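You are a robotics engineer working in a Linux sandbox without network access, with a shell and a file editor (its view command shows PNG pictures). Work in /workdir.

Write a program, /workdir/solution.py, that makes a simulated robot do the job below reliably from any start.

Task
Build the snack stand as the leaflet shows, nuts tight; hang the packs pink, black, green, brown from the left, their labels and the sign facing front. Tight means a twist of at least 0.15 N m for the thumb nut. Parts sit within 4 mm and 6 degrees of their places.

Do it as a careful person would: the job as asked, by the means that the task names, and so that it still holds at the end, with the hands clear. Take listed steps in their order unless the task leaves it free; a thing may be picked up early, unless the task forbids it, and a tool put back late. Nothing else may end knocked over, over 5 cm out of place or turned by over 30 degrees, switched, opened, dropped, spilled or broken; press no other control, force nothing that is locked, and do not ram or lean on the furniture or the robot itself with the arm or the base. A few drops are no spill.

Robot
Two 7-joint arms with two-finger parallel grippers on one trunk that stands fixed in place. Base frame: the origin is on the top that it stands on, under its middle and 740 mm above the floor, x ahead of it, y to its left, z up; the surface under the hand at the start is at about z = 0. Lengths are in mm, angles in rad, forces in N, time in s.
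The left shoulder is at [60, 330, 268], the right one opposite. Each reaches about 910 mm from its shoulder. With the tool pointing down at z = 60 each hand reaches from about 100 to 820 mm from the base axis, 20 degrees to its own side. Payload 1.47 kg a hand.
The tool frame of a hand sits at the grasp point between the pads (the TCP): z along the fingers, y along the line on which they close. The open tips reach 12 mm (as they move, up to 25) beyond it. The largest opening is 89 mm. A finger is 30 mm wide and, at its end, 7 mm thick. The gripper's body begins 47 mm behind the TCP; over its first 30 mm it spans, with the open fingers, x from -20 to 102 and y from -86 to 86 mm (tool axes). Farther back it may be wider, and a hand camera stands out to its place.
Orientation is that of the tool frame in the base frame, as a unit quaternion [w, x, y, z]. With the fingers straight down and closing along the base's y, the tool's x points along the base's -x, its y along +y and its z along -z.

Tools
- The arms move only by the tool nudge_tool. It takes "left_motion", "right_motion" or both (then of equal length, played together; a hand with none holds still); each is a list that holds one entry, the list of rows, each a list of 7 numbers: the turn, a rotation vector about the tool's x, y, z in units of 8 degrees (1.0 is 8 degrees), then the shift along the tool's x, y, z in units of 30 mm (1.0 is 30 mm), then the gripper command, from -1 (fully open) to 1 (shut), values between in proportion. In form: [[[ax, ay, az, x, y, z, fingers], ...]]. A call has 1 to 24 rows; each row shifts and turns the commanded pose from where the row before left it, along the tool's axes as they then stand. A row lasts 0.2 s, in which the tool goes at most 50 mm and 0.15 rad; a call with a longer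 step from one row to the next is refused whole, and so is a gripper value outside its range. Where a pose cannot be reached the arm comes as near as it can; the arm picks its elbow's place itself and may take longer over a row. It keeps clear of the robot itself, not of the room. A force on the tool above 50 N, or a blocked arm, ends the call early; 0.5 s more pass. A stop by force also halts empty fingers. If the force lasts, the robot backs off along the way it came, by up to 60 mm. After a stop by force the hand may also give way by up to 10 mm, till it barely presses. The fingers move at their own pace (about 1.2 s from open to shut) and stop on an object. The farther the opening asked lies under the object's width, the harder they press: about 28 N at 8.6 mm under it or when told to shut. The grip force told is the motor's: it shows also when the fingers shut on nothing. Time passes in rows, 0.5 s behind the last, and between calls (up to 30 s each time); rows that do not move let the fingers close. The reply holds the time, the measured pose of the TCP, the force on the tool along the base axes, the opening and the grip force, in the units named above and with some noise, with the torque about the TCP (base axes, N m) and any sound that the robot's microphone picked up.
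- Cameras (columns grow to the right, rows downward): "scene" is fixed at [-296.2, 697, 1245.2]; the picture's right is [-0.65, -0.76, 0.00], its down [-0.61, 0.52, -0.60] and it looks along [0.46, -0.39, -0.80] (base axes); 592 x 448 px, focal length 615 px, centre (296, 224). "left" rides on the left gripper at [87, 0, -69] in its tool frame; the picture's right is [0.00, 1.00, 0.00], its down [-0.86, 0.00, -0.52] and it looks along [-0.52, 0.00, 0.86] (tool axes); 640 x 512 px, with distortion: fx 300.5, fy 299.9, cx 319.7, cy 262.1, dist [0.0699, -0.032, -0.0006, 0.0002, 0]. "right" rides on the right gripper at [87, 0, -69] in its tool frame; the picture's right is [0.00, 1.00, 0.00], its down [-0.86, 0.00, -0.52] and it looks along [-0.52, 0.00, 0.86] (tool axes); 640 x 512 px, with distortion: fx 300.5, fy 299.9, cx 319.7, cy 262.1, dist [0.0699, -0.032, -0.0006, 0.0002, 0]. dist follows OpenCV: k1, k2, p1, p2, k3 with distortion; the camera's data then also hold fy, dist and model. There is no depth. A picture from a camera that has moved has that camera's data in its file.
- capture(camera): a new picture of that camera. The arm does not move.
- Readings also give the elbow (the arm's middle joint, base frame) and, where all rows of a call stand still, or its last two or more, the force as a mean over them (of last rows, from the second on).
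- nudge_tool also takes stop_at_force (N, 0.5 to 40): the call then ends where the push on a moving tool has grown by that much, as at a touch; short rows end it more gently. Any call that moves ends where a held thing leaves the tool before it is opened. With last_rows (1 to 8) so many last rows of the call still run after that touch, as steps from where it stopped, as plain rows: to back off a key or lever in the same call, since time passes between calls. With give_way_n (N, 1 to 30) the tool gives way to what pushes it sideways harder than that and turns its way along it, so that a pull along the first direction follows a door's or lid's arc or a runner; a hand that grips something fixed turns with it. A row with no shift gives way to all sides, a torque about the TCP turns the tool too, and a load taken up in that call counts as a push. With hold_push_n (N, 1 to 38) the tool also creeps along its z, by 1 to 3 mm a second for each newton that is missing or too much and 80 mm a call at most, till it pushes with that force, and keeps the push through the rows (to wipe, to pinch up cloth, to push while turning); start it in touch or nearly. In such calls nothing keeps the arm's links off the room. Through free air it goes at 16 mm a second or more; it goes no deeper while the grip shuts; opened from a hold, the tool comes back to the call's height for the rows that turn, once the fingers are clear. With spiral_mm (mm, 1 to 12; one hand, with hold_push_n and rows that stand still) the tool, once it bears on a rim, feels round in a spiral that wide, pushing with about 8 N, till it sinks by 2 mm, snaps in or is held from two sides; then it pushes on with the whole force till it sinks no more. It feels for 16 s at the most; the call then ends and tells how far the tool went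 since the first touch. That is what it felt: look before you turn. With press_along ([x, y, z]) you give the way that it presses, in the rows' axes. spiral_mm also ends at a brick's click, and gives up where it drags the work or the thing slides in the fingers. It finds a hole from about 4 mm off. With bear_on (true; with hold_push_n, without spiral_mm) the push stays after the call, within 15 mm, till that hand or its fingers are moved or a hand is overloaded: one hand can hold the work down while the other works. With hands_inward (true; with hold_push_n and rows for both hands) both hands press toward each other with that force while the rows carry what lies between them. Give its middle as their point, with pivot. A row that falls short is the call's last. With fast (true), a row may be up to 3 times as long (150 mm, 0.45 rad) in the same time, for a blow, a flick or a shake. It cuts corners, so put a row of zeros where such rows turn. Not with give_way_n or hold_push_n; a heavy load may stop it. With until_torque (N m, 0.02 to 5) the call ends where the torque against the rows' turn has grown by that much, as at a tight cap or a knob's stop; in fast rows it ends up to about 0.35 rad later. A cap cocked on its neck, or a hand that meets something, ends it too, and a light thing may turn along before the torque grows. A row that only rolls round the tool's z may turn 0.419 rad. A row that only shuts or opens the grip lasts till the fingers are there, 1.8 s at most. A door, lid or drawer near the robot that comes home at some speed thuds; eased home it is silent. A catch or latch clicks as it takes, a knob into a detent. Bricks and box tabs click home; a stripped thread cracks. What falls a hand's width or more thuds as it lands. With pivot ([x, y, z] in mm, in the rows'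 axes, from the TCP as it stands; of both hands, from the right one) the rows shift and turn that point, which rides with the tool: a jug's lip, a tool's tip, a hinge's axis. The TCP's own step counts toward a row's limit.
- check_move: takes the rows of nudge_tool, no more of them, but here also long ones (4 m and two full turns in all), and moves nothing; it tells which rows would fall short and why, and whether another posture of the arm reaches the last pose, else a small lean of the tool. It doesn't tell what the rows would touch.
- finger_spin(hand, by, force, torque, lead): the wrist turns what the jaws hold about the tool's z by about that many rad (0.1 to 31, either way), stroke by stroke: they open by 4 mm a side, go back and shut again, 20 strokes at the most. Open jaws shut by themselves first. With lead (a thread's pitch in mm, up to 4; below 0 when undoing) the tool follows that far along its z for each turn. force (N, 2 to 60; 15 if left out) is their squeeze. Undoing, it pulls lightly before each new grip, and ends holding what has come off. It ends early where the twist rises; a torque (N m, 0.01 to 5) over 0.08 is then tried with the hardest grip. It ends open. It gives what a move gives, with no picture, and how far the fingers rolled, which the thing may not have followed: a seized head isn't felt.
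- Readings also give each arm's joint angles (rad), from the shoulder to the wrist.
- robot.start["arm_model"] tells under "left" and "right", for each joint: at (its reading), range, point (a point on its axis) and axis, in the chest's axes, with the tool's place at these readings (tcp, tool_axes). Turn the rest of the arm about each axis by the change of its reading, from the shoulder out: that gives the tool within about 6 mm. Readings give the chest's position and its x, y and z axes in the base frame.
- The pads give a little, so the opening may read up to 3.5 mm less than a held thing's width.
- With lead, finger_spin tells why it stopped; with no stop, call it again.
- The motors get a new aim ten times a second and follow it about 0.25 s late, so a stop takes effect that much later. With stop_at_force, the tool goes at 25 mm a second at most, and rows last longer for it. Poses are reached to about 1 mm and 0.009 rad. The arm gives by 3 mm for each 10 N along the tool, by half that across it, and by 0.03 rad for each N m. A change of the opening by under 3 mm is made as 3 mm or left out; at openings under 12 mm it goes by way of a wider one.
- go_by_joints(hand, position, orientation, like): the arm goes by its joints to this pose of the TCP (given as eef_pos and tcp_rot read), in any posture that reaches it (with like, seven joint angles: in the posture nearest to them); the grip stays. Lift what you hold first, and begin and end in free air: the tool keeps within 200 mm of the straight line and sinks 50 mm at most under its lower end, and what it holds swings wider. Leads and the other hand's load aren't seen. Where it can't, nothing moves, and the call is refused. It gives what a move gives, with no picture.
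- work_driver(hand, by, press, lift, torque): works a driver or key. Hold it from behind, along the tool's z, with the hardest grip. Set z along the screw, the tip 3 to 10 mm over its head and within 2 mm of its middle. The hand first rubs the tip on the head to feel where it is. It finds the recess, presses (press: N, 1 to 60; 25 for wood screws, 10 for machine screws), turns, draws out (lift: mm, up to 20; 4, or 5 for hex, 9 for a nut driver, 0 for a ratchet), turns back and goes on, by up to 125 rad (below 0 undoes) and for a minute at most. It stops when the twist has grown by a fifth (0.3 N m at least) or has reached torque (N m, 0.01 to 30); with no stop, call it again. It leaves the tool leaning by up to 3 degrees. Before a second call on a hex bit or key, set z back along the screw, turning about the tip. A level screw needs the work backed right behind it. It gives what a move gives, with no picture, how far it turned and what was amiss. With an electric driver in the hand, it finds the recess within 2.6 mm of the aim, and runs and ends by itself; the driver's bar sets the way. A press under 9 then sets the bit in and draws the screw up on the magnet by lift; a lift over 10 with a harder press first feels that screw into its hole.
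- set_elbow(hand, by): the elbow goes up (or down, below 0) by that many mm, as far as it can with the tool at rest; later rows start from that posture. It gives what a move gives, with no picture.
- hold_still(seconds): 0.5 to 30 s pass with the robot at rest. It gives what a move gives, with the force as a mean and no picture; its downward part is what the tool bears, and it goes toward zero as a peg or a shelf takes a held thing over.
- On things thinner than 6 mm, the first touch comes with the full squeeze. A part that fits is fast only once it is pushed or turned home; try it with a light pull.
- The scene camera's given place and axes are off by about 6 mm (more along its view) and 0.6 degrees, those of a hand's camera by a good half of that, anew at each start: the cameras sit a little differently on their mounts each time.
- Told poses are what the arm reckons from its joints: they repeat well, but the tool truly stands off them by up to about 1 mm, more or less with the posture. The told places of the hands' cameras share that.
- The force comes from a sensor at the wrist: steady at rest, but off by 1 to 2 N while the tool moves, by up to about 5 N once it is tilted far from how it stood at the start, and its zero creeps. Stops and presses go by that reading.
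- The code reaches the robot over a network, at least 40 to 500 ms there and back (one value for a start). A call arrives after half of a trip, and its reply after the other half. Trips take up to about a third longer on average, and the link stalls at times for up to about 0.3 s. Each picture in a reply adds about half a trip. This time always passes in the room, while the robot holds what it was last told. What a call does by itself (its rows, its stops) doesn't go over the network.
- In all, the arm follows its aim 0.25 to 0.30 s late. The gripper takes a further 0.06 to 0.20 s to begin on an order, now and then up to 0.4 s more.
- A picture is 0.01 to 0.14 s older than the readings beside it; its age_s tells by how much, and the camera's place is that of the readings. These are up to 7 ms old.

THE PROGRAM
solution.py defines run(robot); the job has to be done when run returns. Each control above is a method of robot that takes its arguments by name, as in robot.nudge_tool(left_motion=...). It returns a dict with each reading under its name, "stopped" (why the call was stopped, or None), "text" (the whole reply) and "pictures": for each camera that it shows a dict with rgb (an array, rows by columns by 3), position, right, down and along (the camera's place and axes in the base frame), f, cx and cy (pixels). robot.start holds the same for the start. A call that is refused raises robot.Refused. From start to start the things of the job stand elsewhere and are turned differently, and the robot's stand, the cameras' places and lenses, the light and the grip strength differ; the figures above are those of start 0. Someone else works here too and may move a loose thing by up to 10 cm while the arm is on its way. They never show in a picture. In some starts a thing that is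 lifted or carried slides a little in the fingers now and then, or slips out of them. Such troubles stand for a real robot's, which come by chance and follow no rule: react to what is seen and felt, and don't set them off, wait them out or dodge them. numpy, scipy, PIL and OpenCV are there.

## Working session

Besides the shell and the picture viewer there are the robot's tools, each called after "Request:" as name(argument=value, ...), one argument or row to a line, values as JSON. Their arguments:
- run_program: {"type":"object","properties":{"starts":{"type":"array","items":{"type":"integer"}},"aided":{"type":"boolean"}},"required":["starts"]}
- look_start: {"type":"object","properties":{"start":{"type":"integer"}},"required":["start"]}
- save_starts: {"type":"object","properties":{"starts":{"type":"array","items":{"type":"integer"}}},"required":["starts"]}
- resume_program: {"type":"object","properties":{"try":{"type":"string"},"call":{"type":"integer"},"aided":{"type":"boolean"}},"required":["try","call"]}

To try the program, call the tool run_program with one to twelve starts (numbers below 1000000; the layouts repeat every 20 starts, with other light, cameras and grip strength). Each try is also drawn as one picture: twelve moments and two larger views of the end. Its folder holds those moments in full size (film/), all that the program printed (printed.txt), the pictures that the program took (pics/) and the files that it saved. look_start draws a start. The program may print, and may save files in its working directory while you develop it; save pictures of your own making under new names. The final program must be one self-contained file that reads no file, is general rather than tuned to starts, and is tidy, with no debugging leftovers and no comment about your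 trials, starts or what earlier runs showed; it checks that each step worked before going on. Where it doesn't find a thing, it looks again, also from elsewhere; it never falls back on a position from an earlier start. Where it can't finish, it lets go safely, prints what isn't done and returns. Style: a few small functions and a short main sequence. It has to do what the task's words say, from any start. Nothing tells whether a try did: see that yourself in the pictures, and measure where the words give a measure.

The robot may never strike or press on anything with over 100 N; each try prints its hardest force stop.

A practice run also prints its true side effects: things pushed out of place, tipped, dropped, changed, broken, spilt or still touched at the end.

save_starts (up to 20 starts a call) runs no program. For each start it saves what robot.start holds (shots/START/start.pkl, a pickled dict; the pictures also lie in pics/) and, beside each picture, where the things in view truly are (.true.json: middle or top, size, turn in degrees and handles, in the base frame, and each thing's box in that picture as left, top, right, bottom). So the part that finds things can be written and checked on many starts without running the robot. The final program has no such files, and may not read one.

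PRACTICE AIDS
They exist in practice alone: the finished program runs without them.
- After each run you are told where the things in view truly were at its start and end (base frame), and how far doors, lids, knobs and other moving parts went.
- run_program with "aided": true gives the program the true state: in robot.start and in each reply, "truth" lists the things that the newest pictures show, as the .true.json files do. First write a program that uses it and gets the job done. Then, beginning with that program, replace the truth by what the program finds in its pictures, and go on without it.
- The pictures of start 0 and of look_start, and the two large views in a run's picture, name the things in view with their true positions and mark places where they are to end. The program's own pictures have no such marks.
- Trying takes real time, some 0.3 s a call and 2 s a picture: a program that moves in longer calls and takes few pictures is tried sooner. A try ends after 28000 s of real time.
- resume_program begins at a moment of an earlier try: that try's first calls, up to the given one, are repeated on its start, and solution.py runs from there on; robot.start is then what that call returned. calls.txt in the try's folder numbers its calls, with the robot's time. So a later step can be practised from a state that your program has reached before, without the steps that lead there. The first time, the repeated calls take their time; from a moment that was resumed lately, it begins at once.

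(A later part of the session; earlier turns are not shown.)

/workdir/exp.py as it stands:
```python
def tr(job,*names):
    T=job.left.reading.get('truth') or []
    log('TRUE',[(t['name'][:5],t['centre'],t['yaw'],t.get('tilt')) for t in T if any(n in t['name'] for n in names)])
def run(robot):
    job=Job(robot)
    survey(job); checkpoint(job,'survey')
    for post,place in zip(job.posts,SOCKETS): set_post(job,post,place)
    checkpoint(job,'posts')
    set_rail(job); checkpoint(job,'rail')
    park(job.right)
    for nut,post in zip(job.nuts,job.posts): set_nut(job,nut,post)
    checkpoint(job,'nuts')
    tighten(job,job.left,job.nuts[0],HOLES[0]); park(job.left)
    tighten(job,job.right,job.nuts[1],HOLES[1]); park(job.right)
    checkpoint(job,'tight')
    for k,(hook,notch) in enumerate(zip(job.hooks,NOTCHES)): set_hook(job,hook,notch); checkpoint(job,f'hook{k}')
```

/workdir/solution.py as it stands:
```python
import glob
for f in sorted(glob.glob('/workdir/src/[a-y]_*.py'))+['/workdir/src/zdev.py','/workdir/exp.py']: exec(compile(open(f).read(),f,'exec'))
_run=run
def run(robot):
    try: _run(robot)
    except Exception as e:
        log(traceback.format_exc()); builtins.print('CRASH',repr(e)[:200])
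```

Request:
run_program(
  starts=[120,124,125,129,130,133],
  aided=true,
)

```text
start 120: the program ran to its end; ended at 246 s after 123 calls; force stops 0; side effects: none; picture: runs/029_start120/film.png
truly, at the start (base frame, mm): stand base middle [226.0, -6.0, 18.0], turned -98.0 degrees; post middle [417.0, 370.0, 101.0], turned -93.0 degrees; post middle [414.0, 306.0, 101.0], turned -93.0 degrees; notched rail middle [393.0, -31.0, 29.0], turned -95.0 degrees; stand sign middle [450.0, -36.0, 50.0], turned -95.0 degrees; hook middle [255.0, 378.0, 27.0], turned -93.0 degrees; pink wafer hang pack middle [325.0, -324.0, 77.0], turned -85.0 degrees; hook middle [340.0, 254.0, 30.0], turned -175.0 degrees; spiral biscuit hang pack middle [201.0, -335.0, 77.0], turned -85.0 degrees; hook middle [324.0, 371.0, 20.0], turned -159.0 degrees; green wafer hang pack middle [387.0, -319.0, 77.0], turned -85.0 degrees; hook middle [379.0, 285.0, 20.0], turned 2.0 degrees; chocolate wafer hang pack middle [264.0, -329.0, 77.0], turned -85.0 degrees; thumb nut middle [157.0, 397.0, 6.0], turned 179.0 degrees; thumb nut middle [230.0, 251.0, 6.0], turned -19.0 degrees; pouch tray middle [294.0, -327.0, 9.0], turned -85.0 degrees
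truly, at the end (base frame, mm): stand base middle [226.0, -6.0, 18.0], turned -98.0 degrees; post middle [275.0, 179.0, 103.0], turned -90.0 degrees; post middle [219.0, -198.0, 103.0], turned -90.0 degrees; notched rail middle [253.0, -11.0, 193.0], turned -99.0 degrees; stand sign middle [450.0, -36.0, 50.0], turned -95.0 degrees; hook middle [255.0, 378.0, 27.0], turned -93.0 degrees; pink wafer hang pack middle [325.0, -324.0, 77.0], turned -85.0 degrees; hook middle [340.0, 254.0, 30.0], turned -175.0 degrees; spiral biscuit hang pack middle [201.0, -335.0, 77.0], turned -85.0 degrees; hook middle [324.0, 371.0, 20.0], turned -159.0 degrees; green wafer hang pack middle [387.0, -319.0, 77.0], turned -85.0 degrees; hook middle [379.0, 285.0, 20.0], turned 2.0 degrees; chocolate wafer hang pack middle [264.0, -329.0, 77.0], turned -85.0 degrees; thumb nut middle [157.0, 397.0, 6.0], turned 179.0 degrees; thumb nut middle [288.0, 235.0, 6.0], turned -23.0 degrees; parts board middle [303.0, 344.0, 15.0], turned -93.0 degrees
CRASH Failed('the thumb nut was missed')

start 124: the program ran to its end; ended at 68 s after 31 calls; force stops 0; side effects: none; picture: runs/029_start124/film.png
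truly, at the start (base frame, mm): stand base middle [281.0, -69.0, 18.0], turned -97.0 degrees; post middle [475.0, 305.0, 101.0], turned -93.0 degrees; post middle [471.0, 242.0, 101.0], turned -93.0 degrees; notched rail middle [427.0, -83.0, 29.0], turned -90.0 degrees; stand sign middle [485.0, -83.0, 50.0], turned -90.0 degrees; hook middle [394.0, 334.0, 24.0], turned -38.0 degrees; pink wafer hang pack middle [376.0, -386.0, 77.0], turned -89.0 degrees; hook middle [355.0, 175.0, 9.0], turned 11.0 degrees; spiral biscuit hang pack middle [252.0, -387.0, 77.0], turned -89.0 degrees; hook middle [257.0, 275.0, 20.0], turned -93.0 degrees; green wafer hang pack middle [438.0, -386.0, 77.0], turned -89.0 degrees; hook middle [384.0, 247.0, 26.0], turned -93.0 degrees; chocolate wafer hang pack middle [314.0, -387.0, 77.0], turned -89.0 degrees; thumb nut middle [239.0, 318.0, 10.0], turned 54.0 degrees; thumb nut middle [248.0, 222.0, 10.0], turned 161.0 degrees; leaflet middle [625.0, 261.0, 133.0], turned -89.0 degrees
truly, at the end (base frame, mm): stand base middle [281.0, -69.0, 18.0], turned -97.0 degrees; post middle [475.0, 305.0, 101.0], turned -93.0 degrees; post middle [471.0, 242.0, 101.0], turned -93.0 degrees; notched rail middle [427.0, -83.0, 29.0], turned -90.0 degrees; stand sign middle [485.0, -83.0, 50.0], turned -90.0 degrees; hook middle [394.0, 334.0, 24.0], turned -38.0 degrees; pink wafer hang pack middle [376.0, -386.0, 77.0], turned -89.0 degrees; hook middle [355.0, 175.0, 9.0], turned 11.0 degrees; spiral biscuit hang pack middle [252.0, -387.0, 77.0], turned -89.0 degrees; hook middle [257.0, 275.0, 20.0], turned -93.0 degrees; green wafer hang pack middle [438.0, -386.0, 77.0], turned -89.0 degrees; hook middle [384.0, 247.0, 26.0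], turned -93.0 degrees; chocolate wafer hang pack middle [314.0, -387.0, 77.0], turned -89.0 degrees; thumb nut middle [239.0, 318.0, 10.0], turned 54.0 degrees; thumb nut middle [248.0, 222.0, 10.0], turned 161.0 degrees
CRASH Failed('the left arm was stopped on its way: stopped (left hand): the arm was blocked; the commanded pose is now the measured one')

start 125: the program ran to its end; ended at 1022 s after 451 calls; force stops 0; side effects: none; picture: runs/029_start125/film.png
truly, at the start (base frame, mm): stand base middle [228.0, 23.0, 18.0], turned -88.0 degrees; post middle [412.0, 357.0, 101.0], turned -90.0 degrees; post middle [412.0, 293.0, 101.0], turned -90.0 degrees; notched rail middle [362.0, -35.0, 29.0], turned -85.0 degrees; stand sign middle [419.0, -30.0, 50.0], turned -85.0 degrees; hook middle [256.0, 380.0, 9.0], turned 112.0 degrees; pink wafer hang pack middle [335.0, -338.0, 77.0], turned -85.0 degrees; hook middle [250.0, 293.0, 27.0], turned -90.0 degrees; spiral biscuit hang pack middle [211.0, -348.0, 77.0], turned -85.0 degrees; hook middle [325.0, 408.0, 30.0], turned -39.0 degrees; green wafer hang pack middle [397.0, -332.0, 77.0], turned -85.0 degrees; hook middle [325.0, 293.0, 26.0], turned -90.0 degrees; chocolate wafer hang pack middle [274.0, -343.0, 77.0], turned -85.0 degrees; thumb nut middle [185.0, 357.0, 10.0], turned -90.0 degrees; thumb nut middle [185.0, 293.0, 10.0], turned -90.0 degrees; rail rest middle [383.0, -33.0, 13.0], turned -85.0 degrees
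truly, at the end (base frame, mm): stand base middle [228.0, 22.0, 18.0], turned -88.0 degrees; post middle [245.0, 213.0, 103.0], turned 163.0 degrees; post middle [255.0, -166.0, 103.0], turned -174.0 degrees; notched rail middle [256.0, 23.0, 193.0], turned -89.0 degrees; stand sign middle [419.0, -30.0, 50.0], turned -85.0 degrees; hook middle [428.0, 333.0, 39.0], turned -143.0 degrees; pink wafer hang pack middle [335.0, -338.0, 77.0], turned -85.0 degrees; hook middle [225.0, 151.0, 196.0], turned -89.0 degrees; spiral biscuit hang pack middle [211.0, -348.0, 77.0], turned -85.0 degrees; hook middle [400.0, 305.0, 63.0], turned -30.0 degrees; green wafer hang pack middle [397.0, -332.0, 77.0], turned -85.0 degrees; hook middle [227.0, 66.0, 196.0], turned -88.0 degrees; chocolate wafer hang pack middle [274.0, -343.0, 77.0], turned -85.0 degrees; thumb nut middle [255.0, -166.0, 192.0], turned -91.0 degrees; thumb nut middle [245.0, 213.0, 192.0], turned 107.0 degrees
CRASH TypeError("'int' object is not subscriptable")

start 129: the program ran to its end; ended at 755 s after 291 calls; force stops 0; side effects: show hook1 is still touched; picture: runs/029_start129/film.png
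truly, at the start (base frame, mm): stand base middle [244.0, -26.0, 18.0], turned -91.0 degrees; post middle [442.0, 338.0, 101.0], turned -96.0 degrees; post middle [435.0, 274.0, 101.0], turned -96.0 degrees; notched rail middle [372.0, -6.0, 29.0], turned -88.0 degrees; stand sign middle [429.0, -5.0, 50.0], turned -88.0 degrees; hook middle [281.0, 358.0, 20.0], turned 28.0 degrees; pink wafer hang pack middle [330.0, -363.0, 77.0], turned -99.0 degrees; hook middle [273.0, 291.0, 27.0], turned -96.0 degrees; spiral biscuit hang pack middle [207.0, -344.0, 77.0], turned -99.0 degrees; hook middle [402.0, 316.0, 13.0], turned -109.0 degrees; green wafer hang pack middle [391.0, -373.0, 77.0], turned -99.0 degrees; hook middle [348.0, 283.0, 26.0], turned -98.0 degrees; chocolate wafer hang pack middle [269.0, -354.0, 77.0], turned -99.0 degrees; thumb nut middle [190.0, 392.0, 8.0], turned 120.0 degrees; thumb nut middle [226.0, 253.0, 8.0], turned 44.0 degrees; rail rest middle [393.0, -6.0, 13.0], turned -88.0 degrees
truly, at the end (base frame, mm): stand base middle [244.0, -26.0, 18.0], turned -91.0 degrees; post middle [269.0, 164.0, 103.0], turned 175.0 degrees; post middle [263.0, -216.0, 103.0], turned 170.0 degrees; notched rail middle [272.0, -27.0, 193.0], turned -91.0 degrees; stand sign middle [429.0, -5.0, 50.0], turned -88.0 degrees; hook middle [281.0, 359.0, 20.0], turned 28.0 degrees; pink wafer hang pack middle [330.0, -363.0, 77.0], turned -99.0 degrees; hook middle [250.0, 97.0, 227.0], turned -91.0 degrees; spiral biscuit hang pack middle [207.0, -344.0, 77.0], turned -99.0 degrees; hook middle [401.0, 317.0, 13.0], turned -97.0 degrees; green wafer hang pack middle [391.0, -373.0, 77.0], turned -99.0 degrees; hook middle [347.0, 284.0, 26.0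], turned -98.0 degrees; chocolate wafer hang pack middle [269.0, -354.0, 77.0], turned -99.0 degrees; thumb nut middle [269.0, 164.0, 192.0], turned 127.0 degrees; thumb nut middle [263.0, -216.0, 192.0], turned 134.0 degrees; rail rest middle [393.0, -6.0, 13.0], turned -88.0 degrees
CRASH Failed("the hook doesn't go in")

start 130: the program ran to its end; ended at 202 s after 115 calls; force stops 0; side effects: none; picture: runs/029_start130/film.png
truly, at the start (base frame, mm): stand base middle [223.0, 11.0, 18.0], turned -94.0 degrees; post middle [413.0, 355.0, 101.0], turned -89.0 degrees; post middle [414.0, 291.0, 101.0], turned -89.0 degrees; notched rail middle [366.0, 0.0, 29.0], turned -90.0 degrees; stand sign middle [423.0, 0.0, 50.0], turned -90.0 degrees; hook middle [250.0, 351.0, 27.0], turned -89.0 degrees; pink wafer hang pack middle [307.0, -367.0, 77.0], turned -101.0 degrees; hook middle [251.0, 287.0, 27.0], turned -89.0 degrees; spiral biscuit hang pack middle [186.0, -343.0, 77.0], turned -101.0 degrees; hook middle [325.0, 353.0, 26.0], turned -89.0 degrees; green wafer hang pack middle [368.0, -379.0, 77.0], turned -101.0 degrees; hook middle [326.0, 289.0, 26.0], turned -89.0 degrees; chocolate wafer hang pack middle [247.0, -355.0, 77.0], turned -101.0 degrees; thumb nut middle [170.0, 328.0, 10.0], turned -162.0 degrees; thumb nut middle [187.0, 285.0, 10.0], turned -89.0 degrees; rail rest middle [388.0, 0.0, 13.0], turned -90.0 degrees
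truly, at the end (base frame, mm): stand base middle [223.0, 11.0, 18.0], turned -94.0 degrees; post middle [258.0, 198.0, 103.0], turned -82.0 degrees; post middle [231.0, -180.0, 103.0], turned -86.0 degrees; notched rail middle [251.0, 8.0, 193.0], turned -94.0 degrees; stand sign middle [423.0, 0.0, 50.0], turned -90.0 degrees; hook middle [250.0, 351.0, 27.0], turned -89.0 degrees; pink wafer hang pack middle [307.0, -367.0, 77.0], turned -101.0 degrees; hook middle [251.0, 287.0, 27.0], turned -89.0 degrees; spiral biscuit hang pack middle [186.0, -343.0, 77.0], turned -101.0 degrees; hook middle [325.0, 353.0, 27.0], turned -89.0 degrees; green wafer hang pack middle [368.0, -379.0, 77.0], turned -101.0 degrees; hook middle [326.0, 289.0, 27.0], turned -89.0 degrees; chocolate wafer hang pack middle [247.0, -355.0, 77.0], turned -101.0 degrees; thumb nut middle [170.0, 328.0, 10.0], turned -162.0 degrees; thumb nut middle [258.0, 198.0, 198.0], turned -176.0 degrees; parts board middle [301.0, 320.0, 15.0], turned -89.0 degrees
CRASH TypeError("'int' object is not subscriptable")

start 133: the program ran to its end; ended at 210 s after 110 calls; force stops 0; side effects: show post1 is still touched; picture: runs/029_start133/film.png
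truly, at the start (base frame, mm): stand base middle [239.0, 5.0, 18.0], turned -93.0 degrees; post middle [412.0, 357.0, 101.0], turned -90.0 degrees; post middle [412.0, 293.0, 101.0], turned -90.0 degrees; notched rail middle [388.0, -13.0, 29.0], turned -90.0 degrees; stand sign middle [445.0, -13.0, 50.0], turned -90.0 degrees; hook middle [250.0, 357.0, 27.0], turned -90.0 degrees; pink wafer hang pack middle [337.0, -339.0, 77.0], turned -91.0 degrees; hook middle [346.0, 240.0, 9.0], turned -17.0 degrees; spiral biscuit hang pack middle [213.0, -336.0, 77.0], turned -91.0 degrees; hook middle [346.0, 390.0, 20.0], turned -120.0 degrees; green wafer hang pack middle [399.0, -340.0, 77.0], turned -91.0 degrees; hook middle [325.0, 293.0, 26.0], turned -90.0 degrees; chocolate wafer hang pack middle [276.0, -338.0, 77.0], turned -91.0 degrees; thumb nut middle [159.0, 365.0, 9.0], turned -31.0 degrees; thumb nut middle [188.0, 273.0, 10.0], turned 56.0 degrees; rail rest middle [409.0, -13.0, 13.0], turned -90.0 degrees
truly, at the end (base frame, mm): stand base middle [239.0, 6.0, 18.0], turned -93.0 degrees; post middle [273.0, 195.0, 103.0], turned -90.0 degrees; post middle [255.0, -188.0, 156.0], turned -106.0 degrees; notched rail middle [388.0, -13.0, 29.0], turned -90.0 degrees; stand sign middle [445.0, -13.0, 50.0], turned -90.0 degrees; hook middle [250.0, 357.0, 27.0], turned -90.0 degrees; pink wafer hang pack middle [337.0, -339.0, 77.0], turned -91.0 degrees; hook middle [346.0, 240.0, 9.0], turned -17.0 degrees; spiral biscuit hang pack middle [213.0, -336.0, 77.0], turned -91.0 degrees; hook middle [346.0, 390.0, 20.0], turned -120.0 degrees; green wafer hang pack middle [399.0, -340.0, 77.0], turned -91.0 degrees; hook middle [325.0, 293.0,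 27.0], turned -90.0 degrees; chocolate wafer hang pack middle [276.0, -338.0, 77.0], turned -91.0 degrees; thumb nut middle [159.0, 365.0, 9.0], turned -31.0 degrees; thumb nut middle [188.0, 273.0, 10.0], turned 56.0 degrees; pouch tray middle [306.0, -338.0, 9.0], turned -91.0 degrees
CRASH Refused('row 1 steps farther than a row can; nothing moved')
```

```bash
cd /workdir
echo 120; ./lg 029_start120 | tail -22 | head -13; echo 124; ./lg 029_start124 | grep -v "round up\|^ *File\|^  " | tail -22 | head -9;  echo 130; ./lg 029_start130 | tail -16 | cut -c1-150
```

```text
120
 #112 l go_by t233.8 p[232.5 254.6 98.2] y50.7 z[-0.129 -0.164] w36.0/0 F[0.2 0.1 0.1] [1.3 -1.8 -1.3 3. -1.1 1.8 -1.1] 
 #113 picture 113l
 * thumb nut check [228.9 250.5 0.1] y-9.6 z[-0.002 0.001] 0.86 [-0.615 -0.342 -0.001 0.14 0.007 -0.183]
 #114 l nudge9 t237.0 p[231.8 254. 54.2] y50.6 z[-0.131 -0.165] w36.0/0 F[0.1 0.3 0.1] M[-0.05 0.01 0.01] saf6 
 #115 l nudge9 t239.7 p[232. 254.3 29.2] y50.6 z[-0.13 -0.163] w36.0/0 F[0.1 0. 0.1] M[-0.01 0.02 -0.01] saf6 
 #116 l nudge1 t241.6 p[231.9 254.2 29.] y50.4 z[-0.132 -0.163] w0.0/20 F[0.1 -0.1 0.] M[0. 0.03 0.] 
 #117 l nudge1 t243.3 p[231.9 254.2 29.] y50.4 z[-0.132 -0.163] w36.0/0 F[0.4 0.2 0.1] M[-0.04 0.07 0.] 
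 #118 l nudge1 t244.4 p[232.2 253.9 54.] y50.3 z[-0.128 -0.163] w36.0/0 F[0.2 -0.1 -0.1] M[0.01 0.03 -0.01] 
 #119 l nudge2 t245.7 p[231.6 254.3 98.2] y50.4 z[-0.129 -0.164] w36.0/0 F[-0.1 0.3 0.] M[-0.06 -0.02 0.] 
Traceback (most recent call last):
 File "solution.py", line 5, in run
 try: _run(robot)
 ~~~~^^^^^^^
124
 * black pack spot 1 [252.1 -387.1 135.5] y0.6 z[-0.013 0.002] 0.88
 * green pack spot 1 [438.4 -385.8 136.3] y0.8 z[0.012 0.008] 0.84
 * brown pack spot 3 [314.1 -386.8 136.] y0.5 z[0.026 0.003] 0.83
 #27 r go_by t60.6 p[418. -417.6 376.3] y149.9 z[-0.35 0.204] w88.8/0 F[0.1 -0.1 0.6] [-0.3 -0. -0. 1.6 0.1 2. 0.2] 
 #28 r go_by t62.0 p[254.2 -398.9 463.9] y150.1 z[-0.483 0.263] w88.8/0 F[0.4 0.1 0.4] [-0.3 -0.3 -0.1 1.7 0.1 2.4 0.2] 
 #29 r go_by t64.0 p[160.3 -329.8 660.3] y119.9 z[0.002 -0.004] w88.8/0 F[-0.1 -0.2 0.2] [-0.3 -0.3 0.1 0.7 0.1 2.7 0.9] 
 #30 r go_by t65.6 p[159.8 -329.9 599.5] y120.0 z[-0.001 -0.002] w88.8/0 F[-0.2 -0.2 0.2] [-0.3 -0.7 0.1 1.3 0.1 2.5 0.9] 
== survey after call 30 t65.6 cpu18
 #31 l go_by t67.7 p[469.3 290.8 542.2] y-90.7 z[-0.012 -0.147] w88.8/0 F[0.4 -0.2 -0.2] [0.1 0.1 -0.1 1. 0.2 2.1 1.6] stopped (left hand): the arm was blocked; the commanded pose is now the
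130
 File "/workdir/src/j_small.py", line 63, in fetch
 inspect(job, part)
 ~~~~~~~^^^^^^^^^^^
 File "/workdir/src/j_small.py", line 34, in inspect
 if part.spot(pictures, part.middle):
 ~~~~~~~~~^^^^^^^^^^^^^^^^^^^^^^^
 File "/workdir/src/g_find.py", line 35, in spot
 spots = [spot for spot in self.spots(pictures, share) if near is None or norm((spot[:3, 3] - near)[:2]) < 22]
 ~~~~~~~~~~^^^^^^^^^^^^^^^^^
 File "/workdir/src/g_find.py", line 30, in spots
 return blobs(pictures, self.shape[0][0], self.heights, self.lengths, share)
 File "/workdir/src/e_fit.py", line 45, in blobs
 plan |= votes[..., 0] > np.maximum(share * votes[..., 1], 0.8)
 ~~~~~^^^^^^^^
TypeError: 'int' object is not subscriptable
```

```bash
cd /workdir && echo 133; ./lg 029_start133 | grep -v nudge1\  | awk '/post in hand/{n++} n>=2' | cut -c1-150 | head -24;  ./lg 029_start133 | tail -22 | head -6 | cut -c1-150; echo 129; ./lg 029_start129 "== tight" 48 | cut -c1-150
```

```text
133
 * post in hand [253.9 -180. 65.4] y-0.2 z[-0.024 -0.048] 0.49 [0.309 0.435 0.239 -2.638 -1.018 -0.032]
 * post slid? [243.4 -177.8 53.5] y-0.2 z[0.027 -0.064] 0.72 [2.407 -0.075 12.325 -3.55 1.891 0.039]
 * socket check [249. -185.9 36.] y-3.4 z[-0. -0.] 0.53 [0.006 -0.02 0. -0. -0. -0.]
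 #65 l nudge11 t146.6 p[250.7 -190.8 234.] y-0.4 z[0.04 -0.088] w5.7/27 F[0. 0.4 -0.3] M[-0.06 0.01 0.02] saf3.5 stopped in row 5 (left hand): F
 * re-based [0.324 -5.761 0.347 1.493 -0.401 0.279]
 * enter 24.71
 #68 l nudge11 t150.9 p[252.1 -185.3 219.8] y0.3 z[0.036 -0.086] w5.7/27 F[0.2 -1.7 0.] M[-0.56 0.05 0.01] saf3.5 stopped in row 4 (left hand): F
 * enter 10.43
 #71 l nudge11 t155.0 p[251.8 -184.1 219.5] y0.4 z[0.034 -0.08] w6.1/27 F[0.2 -1.9 0.5] M[-0.56 -0.09 0.02] saf3.5 stopped in row 4 (left hand): F
 * enter 10.13
 #74 l nudge11 t159.2 p[251.2 -184.2 219.5] y-0.0 z[0.034 -0.084] w6.1/27 F[0.3 -2.2 1.3] M[-0.59 -0.04 0.01] saf3.5 stopped in row 5 (left hand): F
 * enter 10.13
 #77 l nudge11 t163.5 p[250.2 -184.7 219.7] y-0.0 z[0.03 -0.086] w6.1/28 F[-0.3 -1.6 1.] M[-0.53 -0.07 0.03] saf3.5 stopped in row 5 (left hand): F
 * enter 10.33
 #80 l nudge11 t167.7 p[250.9 -185. 219.6] y-0.0 z[0.03 -0.084] w5.7/28 F[0.1 -1.7 0.6] M[-0.5 -0.06 0.01] saf3.5 stopped in row 5 (left hand): F
 * enter 10.23
 #83 l nudge11 t172.1 p[251.7 -185.3 219.6] y-0.0 z[0.03 -0.086] w5.7/27 F[0. -1.7 0.3] M[-0.49 -0.06 0.02] saf3.5 stopped in row 5 (left hand): F
 * enter 10.23
 #86 l nudge11 t176.2 p[252.7 -185. 219.6] y-0.2 z[0.03 -0.084] w6.1/27 F[-0.2 -1.7 0.2] M[-0.55 -0.09 0.03] saf3.5 stopped in row 5 (left hand): F
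 * enter 10.23
 #89 l nudge11 t180.6 p[252.7 -184.4 219.5] y-0.0 z[0.032 -0.086] w6.1/27 F[0. -1.6 0.7] M[-0.58 -0.08 0.03] saf3.5 stopped in row 5 (left hand): F
 * enter 10.13
 #92 l nudge11 t184.9 p[252.2 -184. 219.5] y-0.0 z[0.032 -0.078] w6.1/27 F[0.1 -1.9 0.7] M[-0.46 -0.1 0.03] saf3.5 stopped in row 5 (left hand): F
 * enter 10.13
 File "/workdir/src/h_hands.py", line 140, in enter
 left = lower(part, goal, 3.5)
 File "/workdir/src/h_hands.py", line 130, in lower
 carry(part, end, max(1.0, norm((end - part.pose)[:3, 3]) / 23), stop_at_force=force)
 ~~~~~^^^^^^^^^^^^^^^^^^^^^^^^^^^^^^^^^^^^^^^^^^^^^^^^^^^^^^^^^^^^^^^^^^^^^^^^^^^^^^^
 File "/workdir/src/h_hands.py", line 103, in carry
129
== tight after call 217 t618.5 cpu23
 #218 l go_by t621.2 p[296.3 290. 179.2] y-89.8 z[0.003 -0.155] w33.6/0 F[0.4 0.1 1.5] [0. -0.8 -0. 2.9 0.2 1.1 1.5] 
 #219 picture 219l
 #220 l go_by t625.8 p[296.4 288.6 178.9] y90.0 z[0.001 0.154] w33.2/0 F[0.2 0.3 0.6] [0.3 -0.8 0. 2.8 -0.1 1.1 -1.2] 
 #221 picture 221l
 #222 l go_by t629.2 p[295.7 289.2 179.4] y-0.1 z[0.156 -0.] w33.6/0 F[0.4 0.4 1.] [0.2 -1. -0. 3. -0.1 1. -2.9] 
 #223 picture 223l
 * hook spot 1 [295.5 289.3 10.5] y-6.5 z[0. 0.009] 0.75
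 * hook spot 1 [270.8 379.7 4.2] y117.7 z[0.004 -0.018] 0.65
 * plan [True, False, False] 0 14.6 [295.5 289.7 49.8] y83.5 z[-0. -0.009] [267.3 99.5 220.7] y88.9 z[-0. -0.]
 #224 l nudge1 t634.0 p[295.7 289.1 179.4] y0.0 z[0.156 0.] w24.4/0 F[0.5 0.5 1.] M[-0.07 0.09 -0.01] 
 #225 l go_by t640.1 p[295.7 289.7 97.8] y-96.5 z[-0.001 -0.014] w24.4/0 F[0.8 0.7 0.7] [0.1 -0.6 0. 3. 0. 0.8 1.6] 
 #226 picture 226l
 * hook check [295.2 289.3 10.8] y-6.1 z[0.007 0.013] 0.72 [-0.325 -0.048 0.003 -0.268 0.361 0.453]
 #227 l nudge5 t642.4 p[295.6 289.6 75.1] y-96.0 z[-0.005 -0.007] w24.4/0 F[-0.1 -0.1 0.8] M[0.02 -0.02 0.] saf6 
 #228 l nudge9 t644.9 p[295.7 289.6 49.9] y-96.0 z[-0.006 -0.008] w24.4/0 F[0.4 0.3 0.8] M[-0.03 0.05 0.01] saf6 
 #229 l nudge1 t646.3 p[295.7 289.6 49.9] y-96.0 z[-0.006 -0.008] w14.8/28 F[0.5 -0.1 1.2] M[0.02 0.06 0.01] 
 #230 l nudge7 t648.5 p[295.3 289.9 73.9] y-96.0 z[-0.009 -0.014] w14.8/28 F[0. 0.3 0.3] M[-0.03 -0.01 0.] 
 #231 l nudge2 t649.7 p[294.5 289.9 115.] y-96.0 z[-0.006 -0.014] w14.8/28 F[0.5 0.2 0.8] M[-0.02 0.05 0.] 
 #232 l go_by t652.0 p[267. 74.2 405.6] y-91.2 z[0. 0.] w14.8/28 F[0.4 -0.2 0.1] [0.8 -0.5 0.1 2. 0. 1.6 2.4] 
 #233 l go_by t653.5 p[266.9 74.6 255.3] y-91.3 z[0.001 -0.001] w14.8/28 F[0.1 0.2 0.5] [0.9 -0.5 0. 2.4 0. 1.2 2.4] 
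 #234 picture 234l
 * hook in hand [266.9 74.9 216.9] y-1.2 z[0. -0.01] 0.63 [-0.053 0.002 -0.527 0.035 0.552 0.062]
 * rail check [265.8 -26.5 178.2] y-1.5 z[0.003 0.001] 0.84 [1.076 -0.48 0.242 -0.034 0.19 -0.33]
 #235 l nudge2 t655.1 p[269. 99.3 249.3] y-91.3 z[-0.004 -0.007] w14.8/28 F[-0.3 -0.1 1.] M[0.03 -0.05 0.01] 
 #236 l nudge23 t660.3 p[269.8 98.5 225.5] y-91.3 z[-0.004 -0.01] w14.8/28 F[0.2 0.5 1.] M[-0.05 0.03 0.] saf3.5 stopped in row 22 (left hand): F
 * enter 5.18
 #237 l nudge2 t661.5 p[269.1 99.4 249.9] y-91.3 z[-0.003 -0.008] w14.8/28 F[0.3 0.5 0.6] M[-0.07 0.04 0.] 
 #238 l nudge1 t662.5 p[271.4 98.4 249.7] y-91.3 z[-0.004 -0.01] w14.8/28 F[0.4 0.4 0.9] M[-0.05 0.04 0.] 
 #239 l nudge23 t664.5 p[271.4 98.1 244.7] y-91.3 z[-0.003 -0.008] w14.8/28 F[0. 0.2 1.6] M[0. 0. 0.] saf3.5 stopped in row 7 (left hand): F
 * enter 24.38
 #240 l nudge1 t665.5 p[271.2 98.6 249.2] y-91.3 z[-0.003 -0.008] w14.8/28 F[0.2 0.2 0.8] M[-0.03 0.02 0.] 
 #241 l nudge1 t666.4 p[270.7 101.1 249.7] y-91.3 z[-0.004 -0.01] w14.8/28 F[0.2 -0.2 0.7] M[0.04 0.02 0.] 
 #242 l nudge23 t671.5 p[270.9 100.6 225.9] y-91.3 z[-0.003 -0.008] w14.8/28 F[0.3 0.4 1.7] M[-0.04 0.05 0.] saf3.5 stopped in row 21 (left hand): F
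 * enter 5.58
 #243 l nudge2 t672.6 p[270. 101.2 249.2] y-91.3 z[-0.003 -0.008] w14.8/28 F[0.4 0.1 0.7] M[0. 0.05 0.] 
 #244 l nudge1 t673.6 p[267.8 100.2 249.1] y-91.3 z[-0.004 -0.01] w14.8/28 F[0.5 -0.2 1.1] M[0.04 0.06 0.] 
 #245 l nudge23 t678.5 p[268.9 100. 225.6] y-91.3 z[-0.004 -0.01] w14.8/27 F[0.7 0.2 1.3] M[0. 0.08 0.01] saf3.5 stopped in row 21 (left hand): F
 * enter 5.28
 #246 l nudge2 t679.7 p[268.1 101.2 249.5] y-91.3 z[-0.003 -0.008] w14.8/28 F[0.7 0.7 1.] M[-0.08 0.09 0.] 
 #247 l nudge1 t680.7 p[267.3 98.6 249.1] y-91.3 z[-0.003 -0.008] w14.8/28 F[0.7 0.5 0.7] M[-0.07 0.09 0.] 
 #248 l nudge23 t682.9 p[267.4 98.1 244.8] y-91.3 z[-0.003 -0.008] w14.8/28 F[0.1 0.4 1.2] M[-0.06 0.02 0.01] saf3.5 stopped in row 7 (left hand): F
 * enter 24.48
 #249 l nudge1 t683.9 p[266.8 98.5 249.4] y-91.3 z[-0.003 -0.008] w14.8/27 F[0.2 0.4 0.5] M[-0.05 0.01 0.01] 
 #250 l nudge1 t684.9 p[268.1 96.9 249.4] y-91.3 z[-0.003 -0.008] w14.8/28 F[0.3 0.7 1.1] M[-0.09 0.03 0.] 
 #251 l nudge23 t689.9 p[268.3 96.2 225.7] y-91.3 z[-0.003 -0.008] w14.8/28 F[0.5 0.1 1.5] M[0.02 0.05 0.01] saf3.5 stopped in row 21 (left hand): F
 * enter 5.38
 #252 l nudge2 t691.1 p[268.1 96.5 249.6] y-91.3 z[-0.003 -0.008] w14.8/28 F[0.4 0.2 0.6] M[-0.02 0.05 0.] 
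```

```bash
cd /workdir && ls && wc -l src/*.py exp.py solution.py
```

```text
ba.py
devlib.py
dims.py
dry.py
exp.py
expbase.py
fingerfit.py
lg
pics
py
runs
shots
solution.py
src
start0
tmp
tri.py
v.py
   72 src/a_geom.py
  165 src/b_cam.py
  204 src/c_world.py
  214 src/d_arm.py
   63 src/dev0.py
  111 src/e_fit.py
   32 src/f_parts.py
   78 src/g_find.py
  158 src/h_hands.py
  113 src/i_job.py
  153 src/j_small.py
   24 src/kin0.py
   51 src/zdev.py
   16 exp.py
    7 solution.py
 1461 total
```

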